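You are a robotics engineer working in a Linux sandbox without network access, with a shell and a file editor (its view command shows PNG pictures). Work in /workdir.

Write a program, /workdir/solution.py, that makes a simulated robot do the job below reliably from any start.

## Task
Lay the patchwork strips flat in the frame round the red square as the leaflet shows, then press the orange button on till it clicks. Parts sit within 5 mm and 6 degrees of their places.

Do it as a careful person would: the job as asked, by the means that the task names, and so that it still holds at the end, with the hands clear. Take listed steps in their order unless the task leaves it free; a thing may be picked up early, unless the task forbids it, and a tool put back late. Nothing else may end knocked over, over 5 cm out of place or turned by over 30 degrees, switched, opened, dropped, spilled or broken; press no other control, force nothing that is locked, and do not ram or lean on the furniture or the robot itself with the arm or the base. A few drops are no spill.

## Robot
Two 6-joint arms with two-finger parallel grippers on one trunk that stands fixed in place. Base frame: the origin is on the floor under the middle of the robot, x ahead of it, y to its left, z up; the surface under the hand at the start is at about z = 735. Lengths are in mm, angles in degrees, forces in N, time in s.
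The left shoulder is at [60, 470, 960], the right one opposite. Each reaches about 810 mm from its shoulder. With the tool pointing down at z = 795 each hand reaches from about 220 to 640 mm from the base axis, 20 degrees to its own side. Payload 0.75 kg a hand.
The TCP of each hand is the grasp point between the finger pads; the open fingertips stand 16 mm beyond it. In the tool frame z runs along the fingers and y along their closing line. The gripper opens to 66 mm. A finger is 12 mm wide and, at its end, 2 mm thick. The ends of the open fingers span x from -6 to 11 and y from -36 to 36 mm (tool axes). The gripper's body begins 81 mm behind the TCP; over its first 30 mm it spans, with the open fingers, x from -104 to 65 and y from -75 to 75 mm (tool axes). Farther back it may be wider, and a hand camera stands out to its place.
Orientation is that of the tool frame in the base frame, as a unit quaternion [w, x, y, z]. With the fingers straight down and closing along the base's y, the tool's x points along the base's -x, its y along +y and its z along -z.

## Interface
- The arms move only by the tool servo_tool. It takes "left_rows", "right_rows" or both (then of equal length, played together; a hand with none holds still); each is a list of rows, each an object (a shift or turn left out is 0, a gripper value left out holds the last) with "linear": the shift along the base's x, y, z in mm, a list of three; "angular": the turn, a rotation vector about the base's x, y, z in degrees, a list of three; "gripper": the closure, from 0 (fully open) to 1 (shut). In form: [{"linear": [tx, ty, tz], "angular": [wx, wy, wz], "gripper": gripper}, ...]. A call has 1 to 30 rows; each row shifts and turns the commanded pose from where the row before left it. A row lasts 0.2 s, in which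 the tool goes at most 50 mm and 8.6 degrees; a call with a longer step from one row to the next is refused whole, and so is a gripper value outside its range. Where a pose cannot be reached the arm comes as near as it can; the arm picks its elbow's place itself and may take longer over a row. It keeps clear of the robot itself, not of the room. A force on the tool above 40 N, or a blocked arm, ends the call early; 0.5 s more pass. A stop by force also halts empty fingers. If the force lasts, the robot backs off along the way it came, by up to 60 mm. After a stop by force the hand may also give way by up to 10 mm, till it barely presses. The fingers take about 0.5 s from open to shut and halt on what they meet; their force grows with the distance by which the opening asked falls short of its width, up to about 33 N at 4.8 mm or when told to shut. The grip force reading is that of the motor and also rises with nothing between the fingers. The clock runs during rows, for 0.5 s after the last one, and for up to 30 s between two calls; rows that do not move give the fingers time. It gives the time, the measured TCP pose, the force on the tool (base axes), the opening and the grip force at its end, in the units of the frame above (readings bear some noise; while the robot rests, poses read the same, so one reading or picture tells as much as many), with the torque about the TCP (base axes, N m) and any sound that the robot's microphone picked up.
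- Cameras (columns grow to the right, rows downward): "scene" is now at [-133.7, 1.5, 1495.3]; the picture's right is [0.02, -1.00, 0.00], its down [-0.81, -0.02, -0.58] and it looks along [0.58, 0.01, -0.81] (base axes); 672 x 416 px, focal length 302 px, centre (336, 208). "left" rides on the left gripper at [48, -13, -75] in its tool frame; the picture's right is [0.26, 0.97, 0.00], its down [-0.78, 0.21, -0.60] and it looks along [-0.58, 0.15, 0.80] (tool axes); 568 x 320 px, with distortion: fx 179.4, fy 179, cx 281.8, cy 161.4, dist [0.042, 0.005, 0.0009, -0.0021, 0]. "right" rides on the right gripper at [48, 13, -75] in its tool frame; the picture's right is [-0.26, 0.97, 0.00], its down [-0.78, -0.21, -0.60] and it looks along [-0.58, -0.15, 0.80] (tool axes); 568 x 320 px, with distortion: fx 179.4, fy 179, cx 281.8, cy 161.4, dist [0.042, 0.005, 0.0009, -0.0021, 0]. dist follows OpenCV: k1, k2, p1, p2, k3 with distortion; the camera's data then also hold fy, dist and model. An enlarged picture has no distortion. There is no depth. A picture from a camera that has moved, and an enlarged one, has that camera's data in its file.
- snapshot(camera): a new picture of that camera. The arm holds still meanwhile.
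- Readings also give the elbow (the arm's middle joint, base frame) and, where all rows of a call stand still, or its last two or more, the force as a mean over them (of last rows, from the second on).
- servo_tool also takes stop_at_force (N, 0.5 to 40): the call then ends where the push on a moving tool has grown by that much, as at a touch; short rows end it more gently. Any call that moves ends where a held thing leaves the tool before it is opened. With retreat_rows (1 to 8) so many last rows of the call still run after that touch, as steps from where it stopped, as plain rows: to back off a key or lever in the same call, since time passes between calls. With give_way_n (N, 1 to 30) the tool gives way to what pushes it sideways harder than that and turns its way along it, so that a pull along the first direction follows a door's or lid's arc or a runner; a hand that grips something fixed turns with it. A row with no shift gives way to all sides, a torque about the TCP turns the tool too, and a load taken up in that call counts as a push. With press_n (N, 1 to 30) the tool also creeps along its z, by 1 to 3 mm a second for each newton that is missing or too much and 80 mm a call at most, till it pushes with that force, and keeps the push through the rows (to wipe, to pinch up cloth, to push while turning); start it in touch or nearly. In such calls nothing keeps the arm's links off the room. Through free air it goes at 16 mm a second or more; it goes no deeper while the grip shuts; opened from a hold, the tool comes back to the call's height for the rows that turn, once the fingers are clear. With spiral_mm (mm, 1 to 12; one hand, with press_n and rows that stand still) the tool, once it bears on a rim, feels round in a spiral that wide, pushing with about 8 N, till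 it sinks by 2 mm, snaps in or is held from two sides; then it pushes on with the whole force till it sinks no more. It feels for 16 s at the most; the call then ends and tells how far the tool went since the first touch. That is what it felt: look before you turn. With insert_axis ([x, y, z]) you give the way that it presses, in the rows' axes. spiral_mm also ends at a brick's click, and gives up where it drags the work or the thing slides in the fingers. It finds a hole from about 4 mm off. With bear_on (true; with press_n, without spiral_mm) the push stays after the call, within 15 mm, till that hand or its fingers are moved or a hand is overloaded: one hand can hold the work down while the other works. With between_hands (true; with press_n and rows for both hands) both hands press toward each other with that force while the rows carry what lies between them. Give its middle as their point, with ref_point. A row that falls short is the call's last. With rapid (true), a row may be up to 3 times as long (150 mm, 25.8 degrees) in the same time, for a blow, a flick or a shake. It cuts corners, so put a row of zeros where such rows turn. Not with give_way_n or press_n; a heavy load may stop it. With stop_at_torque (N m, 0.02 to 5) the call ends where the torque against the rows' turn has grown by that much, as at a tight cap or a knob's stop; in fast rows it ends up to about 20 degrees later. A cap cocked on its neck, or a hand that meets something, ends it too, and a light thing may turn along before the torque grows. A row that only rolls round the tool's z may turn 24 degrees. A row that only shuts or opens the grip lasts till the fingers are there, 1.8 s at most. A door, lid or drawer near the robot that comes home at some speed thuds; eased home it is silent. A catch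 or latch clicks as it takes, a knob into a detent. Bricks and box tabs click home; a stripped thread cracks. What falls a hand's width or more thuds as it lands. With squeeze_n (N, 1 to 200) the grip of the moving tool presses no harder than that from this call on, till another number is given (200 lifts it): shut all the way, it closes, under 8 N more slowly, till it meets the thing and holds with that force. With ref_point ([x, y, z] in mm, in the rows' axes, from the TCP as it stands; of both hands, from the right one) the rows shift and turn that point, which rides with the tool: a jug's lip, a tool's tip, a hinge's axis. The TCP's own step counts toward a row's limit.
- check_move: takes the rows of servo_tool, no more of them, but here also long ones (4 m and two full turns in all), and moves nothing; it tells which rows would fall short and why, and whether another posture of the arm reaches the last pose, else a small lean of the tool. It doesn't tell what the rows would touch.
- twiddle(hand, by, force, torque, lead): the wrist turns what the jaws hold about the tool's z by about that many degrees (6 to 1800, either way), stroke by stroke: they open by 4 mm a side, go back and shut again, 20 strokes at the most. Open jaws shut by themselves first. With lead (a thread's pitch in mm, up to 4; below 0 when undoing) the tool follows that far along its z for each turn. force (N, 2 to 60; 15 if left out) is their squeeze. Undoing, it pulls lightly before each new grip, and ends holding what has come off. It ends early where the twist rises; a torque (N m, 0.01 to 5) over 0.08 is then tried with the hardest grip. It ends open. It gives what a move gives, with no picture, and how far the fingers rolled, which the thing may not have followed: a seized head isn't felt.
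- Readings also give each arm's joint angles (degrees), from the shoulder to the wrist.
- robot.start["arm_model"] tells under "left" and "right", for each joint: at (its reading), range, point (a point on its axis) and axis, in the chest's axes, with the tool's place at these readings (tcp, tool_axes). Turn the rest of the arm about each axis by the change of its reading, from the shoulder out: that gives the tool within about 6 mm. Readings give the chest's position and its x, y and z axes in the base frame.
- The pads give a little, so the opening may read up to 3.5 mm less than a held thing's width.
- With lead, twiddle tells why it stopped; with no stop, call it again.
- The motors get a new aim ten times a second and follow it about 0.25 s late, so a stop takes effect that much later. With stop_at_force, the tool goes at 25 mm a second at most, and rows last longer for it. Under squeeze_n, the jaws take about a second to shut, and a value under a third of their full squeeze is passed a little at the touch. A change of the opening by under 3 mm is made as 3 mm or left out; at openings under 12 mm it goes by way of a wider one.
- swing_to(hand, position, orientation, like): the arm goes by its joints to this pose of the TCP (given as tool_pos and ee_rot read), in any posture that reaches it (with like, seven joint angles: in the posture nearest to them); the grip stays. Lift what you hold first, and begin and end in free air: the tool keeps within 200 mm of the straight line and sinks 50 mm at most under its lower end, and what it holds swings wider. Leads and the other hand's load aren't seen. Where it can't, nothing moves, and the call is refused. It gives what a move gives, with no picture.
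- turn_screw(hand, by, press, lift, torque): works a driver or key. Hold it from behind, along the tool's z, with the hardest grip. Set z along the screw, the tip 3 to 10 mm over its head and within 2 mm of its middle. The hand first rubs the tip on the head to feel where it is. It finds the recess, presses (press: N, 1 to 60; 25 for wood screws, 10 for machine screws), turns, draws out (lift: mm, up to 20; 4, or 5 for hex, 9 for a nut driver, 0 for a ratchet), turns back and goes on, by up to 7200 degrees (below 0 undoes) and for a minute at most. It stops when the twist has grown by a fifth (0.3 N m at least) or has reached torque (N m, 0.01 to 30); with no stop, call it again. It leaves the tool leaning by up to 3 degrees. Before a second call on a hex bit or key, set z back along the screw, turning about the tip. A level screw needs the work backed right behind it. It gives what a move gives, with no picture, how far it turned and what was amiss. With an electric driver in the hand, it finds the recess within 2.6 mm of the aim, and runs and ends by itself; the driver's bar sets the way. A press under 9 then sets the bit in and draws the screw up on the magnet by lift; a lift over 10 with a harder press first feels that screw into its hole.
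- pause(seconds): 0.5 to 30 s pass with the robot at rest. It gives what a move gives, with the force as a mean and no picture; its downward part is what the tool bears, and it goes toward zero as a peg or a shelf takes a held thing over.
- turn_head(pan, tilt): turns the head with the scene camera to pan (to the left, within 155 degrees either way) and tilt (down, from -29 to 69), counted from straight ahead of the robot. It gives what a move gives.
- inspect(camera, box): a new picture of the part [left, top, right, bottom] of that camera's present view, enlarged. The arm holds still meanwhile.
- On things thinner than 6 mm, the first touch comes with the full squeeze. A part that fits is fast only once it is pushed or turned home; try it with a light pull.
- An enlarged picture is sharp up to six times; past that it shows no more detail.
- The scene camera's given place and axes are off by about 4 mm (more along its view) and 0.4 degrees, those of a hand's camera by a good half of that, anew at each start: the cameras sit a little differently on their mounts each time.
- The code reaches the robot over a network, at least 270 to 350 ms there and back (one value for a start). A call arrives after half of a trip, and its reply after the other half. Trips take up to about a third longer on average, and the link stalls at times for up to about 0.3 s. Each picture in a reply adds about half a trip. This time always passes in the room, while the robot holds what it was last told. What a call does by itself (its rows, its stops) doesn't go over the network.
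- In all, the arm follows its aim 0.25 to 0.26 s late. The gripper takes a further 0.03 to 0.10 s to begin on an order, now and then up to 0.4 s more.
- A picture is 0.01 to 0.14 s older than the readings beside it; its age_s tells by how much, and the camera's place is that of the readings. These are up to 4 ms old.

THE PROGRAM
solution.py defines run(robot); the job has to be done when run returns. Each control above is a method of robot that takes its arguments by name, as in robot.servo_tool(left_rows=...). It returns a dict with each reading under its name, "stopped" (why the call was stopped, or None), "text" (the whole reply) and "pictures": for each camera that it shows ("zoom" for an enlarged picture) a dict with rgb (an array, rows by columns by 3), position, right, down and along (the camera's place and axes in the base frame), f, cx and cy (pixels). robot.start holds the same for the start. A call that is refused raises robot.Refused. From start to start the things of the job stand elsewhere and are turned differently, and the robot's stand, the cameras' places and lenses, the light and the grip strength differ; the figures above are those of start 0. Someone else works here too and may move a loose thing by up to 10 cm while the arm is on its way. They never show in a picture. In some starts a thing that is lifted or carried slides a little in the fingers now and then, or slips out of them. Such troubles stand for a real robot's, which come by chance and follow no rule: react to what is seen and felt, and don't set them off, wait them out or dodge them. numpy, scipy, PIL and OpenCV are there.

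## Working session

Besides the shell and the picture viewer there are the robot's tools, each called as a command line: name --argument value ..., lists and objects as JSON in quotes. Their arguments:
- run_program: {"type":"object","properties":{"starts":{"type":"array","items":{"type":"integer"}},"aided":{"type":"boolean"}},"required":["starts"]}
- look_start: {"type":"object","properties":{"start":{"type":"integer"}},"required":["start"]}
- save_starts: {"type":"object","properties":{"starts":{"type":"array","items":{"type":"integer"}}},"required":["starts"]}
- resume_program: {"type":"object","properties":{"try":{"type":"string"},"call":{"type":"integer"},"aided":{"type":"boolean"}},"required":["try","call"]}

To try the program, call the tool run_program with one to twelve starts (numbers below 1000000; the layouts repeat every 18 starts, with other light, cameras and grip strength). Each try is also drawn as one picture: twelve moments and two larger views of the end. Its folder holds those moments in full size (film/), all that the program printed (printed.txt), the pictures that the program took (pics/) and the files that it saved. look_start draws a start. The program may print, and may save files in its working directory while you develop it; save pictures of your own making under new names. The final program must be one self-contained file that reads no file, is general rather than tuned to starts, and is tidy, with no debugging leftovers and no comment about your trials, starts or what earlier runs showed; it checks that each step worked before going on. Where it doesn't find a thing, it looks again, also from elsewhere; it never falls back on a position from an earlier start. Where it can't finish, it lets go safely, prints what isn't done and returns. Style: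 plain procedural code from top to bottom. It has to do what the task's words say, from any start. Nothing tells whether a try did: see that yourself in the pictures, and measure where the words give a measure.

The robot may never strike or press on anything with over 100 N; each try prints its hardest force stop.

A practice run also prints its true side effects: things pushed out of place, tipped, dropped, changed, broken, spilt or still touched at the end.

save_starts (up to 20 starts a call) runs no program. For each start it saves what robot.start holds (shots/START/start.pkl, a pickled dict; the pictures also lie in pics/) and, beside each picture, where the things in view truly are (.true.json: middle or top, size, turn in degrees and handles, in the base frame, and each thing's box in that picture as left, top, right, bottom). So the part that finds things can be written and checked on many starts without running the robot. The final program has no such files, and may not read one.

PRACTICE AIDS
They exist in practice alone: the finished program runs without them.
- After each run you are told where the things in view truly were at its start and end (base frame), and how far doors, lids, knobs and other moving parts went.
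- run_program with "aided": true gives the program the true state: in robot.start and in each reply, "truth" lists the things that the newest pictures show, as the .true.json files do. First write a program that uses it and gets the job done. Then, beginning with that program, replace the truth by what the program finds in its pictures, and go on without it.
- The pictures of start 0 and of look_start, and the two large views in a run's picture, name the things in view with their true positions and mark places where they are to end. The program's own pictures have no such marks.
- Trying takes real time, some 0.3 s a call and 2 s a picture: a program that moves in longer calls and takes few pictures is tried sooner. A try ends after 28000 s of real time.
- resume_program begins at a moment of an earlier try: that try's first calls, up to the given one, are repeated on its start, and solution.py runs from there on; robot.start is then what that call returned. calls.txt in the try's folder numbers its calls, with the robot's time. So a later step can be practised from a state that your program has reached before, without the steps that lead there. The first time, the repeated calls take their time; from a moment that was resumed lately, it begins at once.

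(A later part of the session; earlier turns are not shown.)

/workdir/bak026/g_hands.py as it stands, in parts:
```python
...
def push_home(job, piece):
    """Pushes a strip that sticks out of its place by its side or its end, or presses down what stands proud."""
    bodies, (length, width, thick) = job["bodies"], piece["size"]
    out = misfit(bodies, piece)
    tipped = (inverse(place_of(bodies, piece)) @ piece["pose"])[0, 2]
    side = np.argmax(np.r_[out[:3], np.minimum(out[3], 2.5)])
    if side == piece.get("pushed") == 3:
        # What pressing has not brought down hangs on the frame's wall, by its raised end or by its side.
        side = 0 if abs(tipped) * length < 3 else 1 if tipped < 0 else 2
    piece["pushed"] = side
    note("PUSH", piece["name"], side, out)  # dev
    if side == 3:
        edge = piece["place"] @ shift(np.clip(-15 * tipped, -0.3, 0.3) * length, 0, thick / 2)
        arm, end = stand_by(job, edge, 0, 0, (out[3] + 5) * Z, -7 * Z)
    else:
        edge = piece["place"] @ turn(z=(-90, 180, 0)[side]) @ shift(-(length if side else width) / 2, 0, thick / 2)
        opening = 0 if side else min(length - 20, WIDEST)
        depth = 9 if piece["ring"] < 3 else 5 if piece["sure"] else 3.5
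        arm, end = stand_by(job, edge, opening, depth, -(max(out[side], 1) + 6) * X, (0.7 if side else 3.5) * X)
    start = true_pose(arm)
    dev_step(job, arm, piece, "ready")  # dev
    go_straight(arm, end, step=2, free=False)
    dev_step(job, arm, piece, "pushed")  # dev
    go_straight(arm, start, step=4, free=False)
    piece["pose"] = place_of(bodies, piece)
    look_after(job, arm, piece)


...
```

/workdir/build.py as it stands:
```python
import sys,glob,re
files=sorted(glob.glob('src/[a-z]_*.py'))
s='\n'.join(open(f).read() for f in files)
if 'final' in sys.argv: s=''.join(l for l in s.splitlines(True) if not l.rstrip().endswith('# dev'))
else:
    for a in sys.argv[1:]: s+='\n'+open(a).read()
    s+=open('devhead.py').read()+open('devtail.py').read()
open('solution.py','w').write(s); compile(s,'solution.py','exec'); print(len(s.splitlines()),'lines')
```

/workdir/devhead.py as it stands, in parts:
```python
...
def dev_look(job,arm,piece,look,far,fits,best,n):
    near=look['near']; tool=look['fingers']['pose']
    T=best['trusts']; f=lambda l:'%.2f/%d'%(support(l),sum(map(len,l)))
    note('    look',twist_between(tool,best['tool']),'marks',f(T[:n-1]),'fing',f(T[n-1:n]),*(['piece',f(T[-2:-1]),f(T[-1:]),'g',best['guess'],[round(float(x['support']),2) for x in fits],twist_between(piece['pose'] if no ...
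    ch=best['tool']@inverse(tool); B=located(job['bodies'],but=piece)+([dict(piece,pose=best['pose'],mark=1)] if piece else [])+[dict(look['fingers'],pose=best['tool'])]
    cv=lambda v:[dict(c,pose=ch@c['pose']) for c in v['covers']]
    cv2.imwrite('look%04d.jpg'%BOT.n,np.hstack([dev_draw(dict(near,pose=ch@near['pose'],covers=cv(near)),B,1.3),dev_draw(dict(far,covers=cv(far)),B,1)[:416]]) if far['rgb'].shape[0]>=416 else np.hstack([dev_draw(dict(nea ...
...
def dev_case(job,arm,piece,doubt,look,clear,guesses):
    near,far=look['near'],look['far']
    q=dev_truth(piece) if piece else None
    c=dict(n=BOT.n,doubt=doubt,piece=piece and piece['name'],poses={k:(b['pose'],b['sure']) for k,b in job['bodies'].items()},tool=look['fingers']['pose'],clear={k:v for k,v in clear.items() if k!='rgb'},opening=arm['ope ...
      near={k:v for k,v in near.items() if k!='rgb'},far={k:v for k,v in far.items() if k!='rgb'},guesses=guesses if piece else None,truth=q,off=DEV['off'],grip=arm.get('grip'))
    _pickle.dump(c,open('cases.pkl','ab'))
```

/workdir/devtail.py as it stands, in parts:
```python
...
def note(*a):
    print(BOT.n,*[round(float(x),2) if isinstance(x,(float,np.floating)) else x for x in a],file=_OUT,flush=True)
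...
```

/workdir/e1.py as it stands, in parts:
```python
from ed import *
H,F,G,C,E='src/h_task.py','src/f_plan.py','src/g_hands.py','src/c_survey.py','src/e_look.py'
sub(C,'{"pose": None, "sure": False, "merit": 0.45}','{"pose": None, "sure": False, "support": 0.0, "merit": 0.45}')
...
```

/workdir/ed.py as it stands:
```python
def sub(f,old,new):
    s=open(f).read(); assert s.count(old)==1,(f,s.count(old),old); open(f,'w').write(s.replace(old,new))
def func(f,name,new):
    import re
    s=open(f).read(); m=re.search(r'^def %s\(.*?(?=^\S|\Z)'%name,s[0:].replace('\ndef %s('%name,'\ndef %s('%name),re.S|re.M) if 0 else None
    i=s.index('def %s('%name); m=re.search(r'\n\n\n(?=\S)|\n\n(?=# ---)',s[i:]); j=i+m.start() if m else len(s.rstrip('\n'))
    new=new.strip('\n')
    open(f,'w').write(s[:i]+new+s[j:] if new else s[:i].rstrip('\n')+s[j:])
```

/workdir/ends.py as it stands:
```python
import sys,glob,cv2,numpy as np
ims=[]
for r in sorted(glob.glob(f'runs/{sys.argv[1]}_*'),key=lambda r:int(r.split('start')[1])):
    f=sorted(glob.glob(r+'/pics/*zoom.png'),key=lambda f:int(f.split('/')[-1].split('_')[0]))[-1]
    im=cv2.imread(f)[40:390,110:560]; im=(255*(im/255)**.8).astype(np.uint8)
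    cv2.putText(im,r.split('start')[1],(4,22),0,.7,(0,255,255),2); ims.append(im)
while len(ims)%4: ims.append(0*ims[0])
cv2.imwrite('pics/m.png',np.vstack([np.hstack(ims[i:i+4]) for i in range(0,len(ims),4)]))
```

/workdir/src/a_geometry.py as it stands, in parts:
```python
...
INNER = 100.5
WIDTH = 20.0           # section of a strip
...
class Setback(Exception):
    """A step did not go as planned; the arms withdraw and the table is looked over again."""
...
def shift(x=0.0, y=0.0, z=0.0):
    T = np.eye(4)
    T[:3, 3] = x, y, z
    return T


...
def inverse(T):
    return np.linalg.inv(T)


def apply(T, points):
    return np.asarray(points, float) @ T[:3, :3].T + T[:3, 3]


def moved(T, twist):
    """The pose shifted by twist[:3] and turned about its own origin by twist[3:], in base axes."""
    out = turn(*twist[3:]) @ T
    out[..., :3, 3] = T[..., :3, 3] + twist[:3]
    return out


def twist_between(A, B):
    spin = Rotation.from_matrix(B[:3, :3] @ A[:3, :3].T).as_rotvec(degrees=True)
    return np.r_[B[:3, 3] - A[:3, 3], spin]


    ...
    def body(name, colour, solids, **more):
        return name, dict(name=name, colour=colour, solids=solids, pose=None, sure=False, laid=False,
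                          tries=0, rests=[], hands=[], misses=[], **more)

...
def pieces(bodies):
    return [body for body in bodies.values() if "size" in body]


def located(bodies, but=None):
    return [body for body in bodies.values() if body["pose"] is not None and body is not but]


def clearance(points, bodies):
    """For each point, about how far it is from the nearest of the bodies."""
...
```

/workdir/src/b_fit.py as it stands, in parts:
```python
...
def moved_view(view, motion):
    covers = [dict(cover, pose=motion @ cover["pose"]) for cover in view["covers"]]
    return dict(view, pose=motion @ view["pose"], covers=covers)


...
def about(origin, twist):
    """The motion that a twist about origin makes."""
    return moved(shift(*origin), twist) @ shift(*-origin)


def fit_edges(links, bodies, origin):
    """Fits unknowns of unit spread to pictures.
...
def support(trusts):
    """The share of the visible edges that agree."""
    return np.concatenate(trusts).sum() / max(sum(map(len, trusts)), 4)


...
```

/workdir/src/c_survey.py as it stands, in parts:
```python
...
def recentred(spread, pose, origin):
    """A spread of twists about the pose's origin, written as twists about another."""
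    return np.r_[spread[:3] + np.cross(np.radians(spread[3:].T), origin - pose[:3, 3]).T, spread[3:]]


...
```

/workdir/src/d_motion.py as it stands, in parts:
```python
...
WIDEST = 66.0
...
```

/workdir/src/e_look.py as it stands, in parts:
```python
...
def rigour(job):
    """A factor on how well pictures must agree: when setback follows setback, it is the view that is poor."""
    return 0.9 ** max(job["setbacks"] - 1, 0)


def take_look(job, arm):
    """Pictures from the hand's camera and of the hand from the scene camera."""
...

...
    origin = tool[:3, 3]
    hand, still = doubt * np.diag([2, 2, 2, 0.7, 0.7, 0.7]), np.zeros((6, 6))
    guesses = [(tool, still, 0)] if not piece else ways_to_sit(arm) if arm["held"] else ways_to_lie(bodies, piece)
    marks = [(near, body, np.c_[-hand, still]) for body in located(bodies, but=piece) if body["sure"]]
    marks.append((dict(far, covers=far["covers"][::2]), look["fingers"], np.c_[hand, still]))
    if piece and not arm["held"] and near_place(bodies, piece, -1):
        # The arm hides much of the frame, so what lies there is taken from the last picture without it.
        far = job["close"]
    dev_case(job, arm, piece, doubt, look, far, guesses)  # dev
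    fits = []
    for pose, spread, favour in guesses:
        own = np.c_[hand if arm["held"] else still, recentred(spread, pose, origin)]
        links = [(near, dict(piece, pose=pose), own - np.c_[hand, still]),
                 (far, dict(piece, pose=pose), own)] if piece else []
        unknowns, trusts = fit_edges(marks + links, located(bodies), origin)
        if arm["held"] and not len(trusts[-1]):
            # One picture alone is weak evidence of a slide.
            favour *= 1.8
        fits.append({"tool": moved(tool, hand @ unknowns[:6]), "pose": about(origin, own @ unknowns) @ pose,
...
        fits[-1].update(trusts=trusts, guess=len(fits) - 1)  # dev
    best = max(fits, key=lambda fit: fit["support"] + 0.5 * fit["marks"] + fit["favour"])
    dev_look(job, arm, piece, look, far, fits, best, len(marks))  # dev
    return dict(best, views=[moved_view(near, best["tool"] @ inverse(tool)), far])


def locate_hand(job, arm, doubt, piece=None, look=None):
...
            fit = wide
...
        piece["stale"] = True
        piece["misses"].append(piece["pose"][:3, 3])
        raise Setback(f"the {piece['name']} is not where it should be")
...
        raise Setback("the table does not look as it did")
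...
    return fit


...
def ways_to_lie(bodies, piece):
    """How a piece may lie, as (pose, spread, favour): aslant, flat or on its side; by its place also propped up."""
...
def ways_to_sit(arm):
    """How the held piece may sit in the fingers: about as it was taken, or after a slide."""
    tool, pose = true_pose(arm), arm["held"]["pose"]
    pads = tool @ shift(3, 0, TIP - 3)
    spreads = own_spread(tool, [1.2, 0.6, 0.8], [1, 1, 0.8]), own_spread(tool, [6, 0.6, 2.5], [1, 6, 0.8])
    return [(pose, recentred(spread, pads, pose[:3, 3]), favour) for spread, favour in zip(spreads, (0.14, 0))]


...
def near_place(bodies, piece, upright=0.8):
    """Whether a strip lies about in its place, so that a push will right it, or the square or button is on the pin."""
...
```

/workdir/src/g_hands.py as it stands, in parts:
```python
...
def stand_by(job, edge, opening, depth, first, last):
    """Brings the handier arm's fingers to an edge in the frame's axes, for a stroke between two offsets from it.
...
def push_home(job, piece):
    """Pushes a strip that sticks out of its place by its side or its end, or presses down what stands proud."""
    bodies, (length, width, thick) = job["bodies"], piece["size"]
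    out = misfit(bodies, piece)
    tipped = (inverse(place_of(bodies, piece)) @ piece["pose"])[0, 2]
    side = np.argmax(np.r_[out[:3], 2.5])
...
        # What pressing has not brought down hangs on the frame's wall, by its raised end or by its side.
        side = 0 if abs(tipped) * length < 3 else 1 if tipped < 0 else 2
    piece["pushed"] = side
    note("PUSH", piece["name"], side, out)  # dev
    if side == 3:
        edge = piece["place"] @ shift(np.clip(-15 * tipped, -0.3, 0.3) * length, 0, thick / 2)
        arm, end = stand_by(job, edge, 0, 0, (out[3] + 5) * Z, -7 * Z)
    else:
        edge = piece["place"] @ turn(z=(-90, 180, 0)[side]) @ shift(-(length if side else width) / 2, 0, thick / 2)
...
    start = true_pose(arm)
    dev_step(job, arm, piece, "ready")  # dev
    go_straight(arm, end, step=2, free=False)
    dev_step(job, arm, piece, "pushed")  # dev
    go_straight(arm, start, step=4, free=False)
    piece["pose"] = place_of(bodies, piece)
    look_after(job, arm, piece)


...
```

```bash
cd /workdir && python3 - <<'E'
from ed import *
f='src/e_look.py'
s=open(f).read()
if 'def fit_hand' not in s:
  func(f,'locate_hand','''
def fit_hand(job, arm, doubt, piece, look):
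    """The pose of the hand, and of a piece that it holds or is near, that agrees best with the pictures."""
    bodies, near, far, tool = job["bodies"], look["near"], look["far"], look["fingers"]["pose"]
    origin = tool[:3, 3]
    hand, still = doubt * np.diag([2, 2, 2, 0.7, 0.7, 0.7]), np.zeros((6, 6))
    guesses = [(tool, still, 0)] if not piece else ways_to_sit(arm) if arm["held"] else ways_to_lie(bodies, piece)
    marks = [(near, body, np.c_[-hand, still]) for body in located(bodies, but=piece) if body["sure"]]
    marks.append((dict(far, covers=far["covers"][::2]), look["fingers"], np.c_[hand, still]))
    if piece and not arm["held"] and near_place(bodies, piece, -1):
        # The arm hides much of the frame, so what lies there is taken from the last picture without it.
        far = job["close"]
    dev_case(job, arm, piece, doubt, look, far, guesses)  # dev
    fits = []
    for pose, spread, favour in guesses:
        own = np.c_[hand if arm["held"] else still, recentred(spread, pose, origin)]
        links = [(near, dict(piece, pose=pose), own - np.c_[hand, still]),
                 (far, dict(piece, pose=pose), own)] if piece else []
        unknowns, trusts = fit_edges(marks + links, located(bodies), origin)
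        if arm["held"] and not len(trusts[-1]):
            # One picture alone is weak evidence of a slide.
            favour *= 1.8
        fits.append({"tool": moved(tool, hand @ unknowns[:6]), "pose": about(origin, own @ unknowns) @ pose,
                     "marks": support(trusts[:len(marks)]), "support": support(trusts[-2:]), "favour": favour,
                     "many marks": sum(map(len, trusts[:len(marks)])) > 20})
        fits[-1].update(trusts=trusts, guess=len(fits) - 1)  # dev
    best = max(fits, key=lambda fit: fit["support"] + 0.5 * fit["marks"] + fit["favour"])
    dev_look(job, arm, piece, look, far, fits, best, len(marks))  # dev
    return dict(best, views=[moved_view(near, best["tool"] @ inverse(tool)), far])


def locate_hand(job, arm, doubt, piece=None, look=None):
    """Finds out where the hand truly is, and with it a piece; if the table does not fit, it searches more widely."""
    look = look or take_look(job, arm)
    fit = fit_hand(job, arm, doubt, piece, look)
    if fit["many marks"] and fit["marks"] < 0.65 * arm["usual support"]:
        wide = fit_hand(job, arm, 3.7, piece, look)
        note("  WIDE", fit["marks"], wide["marks"])  # dev
        if wide["marks"] > fit["marks"] + 0.08:
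            fit = wide
    if piece and fit["support"] < 0.3:
        piece["stale"] = True
        piece["misses"].append(piece["pose"][:3, 3])
        raise Setback(f"the {piece['name']} is not where it should be")
    agreement = fit["marks"] if fit["many marks"] or not piece else max(fit["marks"], fit["support"])
    if agreement < 0.6 * rigour(job) * arm["usual support"]:
        raise Setback("the table does not look as it did")
    arm["sightings"].append((look["read"], twist_between(look["read"], fit["tool"])))
    return fit
''')
f='src/g_hands.py'
sub(f,'np.r_[out[:3], np.minimum(out[3], 2.5)]','np.r_[out[:3], 2.5]')
sub(f,'if side == piece.get("pushed") == 3:','if side == piece.get("pushed") == 3 and not piece["sure"]:')
sub(f,'''        opening = 0 if side else min(length - 20, WIDEST)
        depth = 9 if piece["ring"] < 3 else 5 if piece["sure"] else 3.5
        arm, end = stand_by(job, edge, opening, depth, -(max(out[side], 1) + 6) * X, (0.7 if side else 3.5) * X)
''','''        opening, back = 0 if side else min(length - 20, WIDEST), max(out[side], 1) + 6
        neighbours = [other for other in pieces(bodies) if other is not piece and near_place(bodies, other)]
        # Strips that lie where the fingers would go pass the push on.
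        while clearance(apply(bodies["frame"]["pose"] @ edge, [-back - 2, 0, -thick / 2]), neighbours) < 0:
            edge = edge @ shift(-WIDTH)
        depth = 9 if inverse(edge)[0, 3] < INNER - 30 else 5 if piece["sure"] else 3.5
        arm, end = stand_by(job, edge, opening, depth, -back * X, (0.7 if side else 3.5) * X)
''')
E
python3 build.py; rm -rf bak030; cp -r src bak030; python3 ends.py 027; df -h . | tail -1; du -sh runs
```

```text
2055 lines
/dev/vda        252G   12G   70G  14% /
9.9G	runs
```

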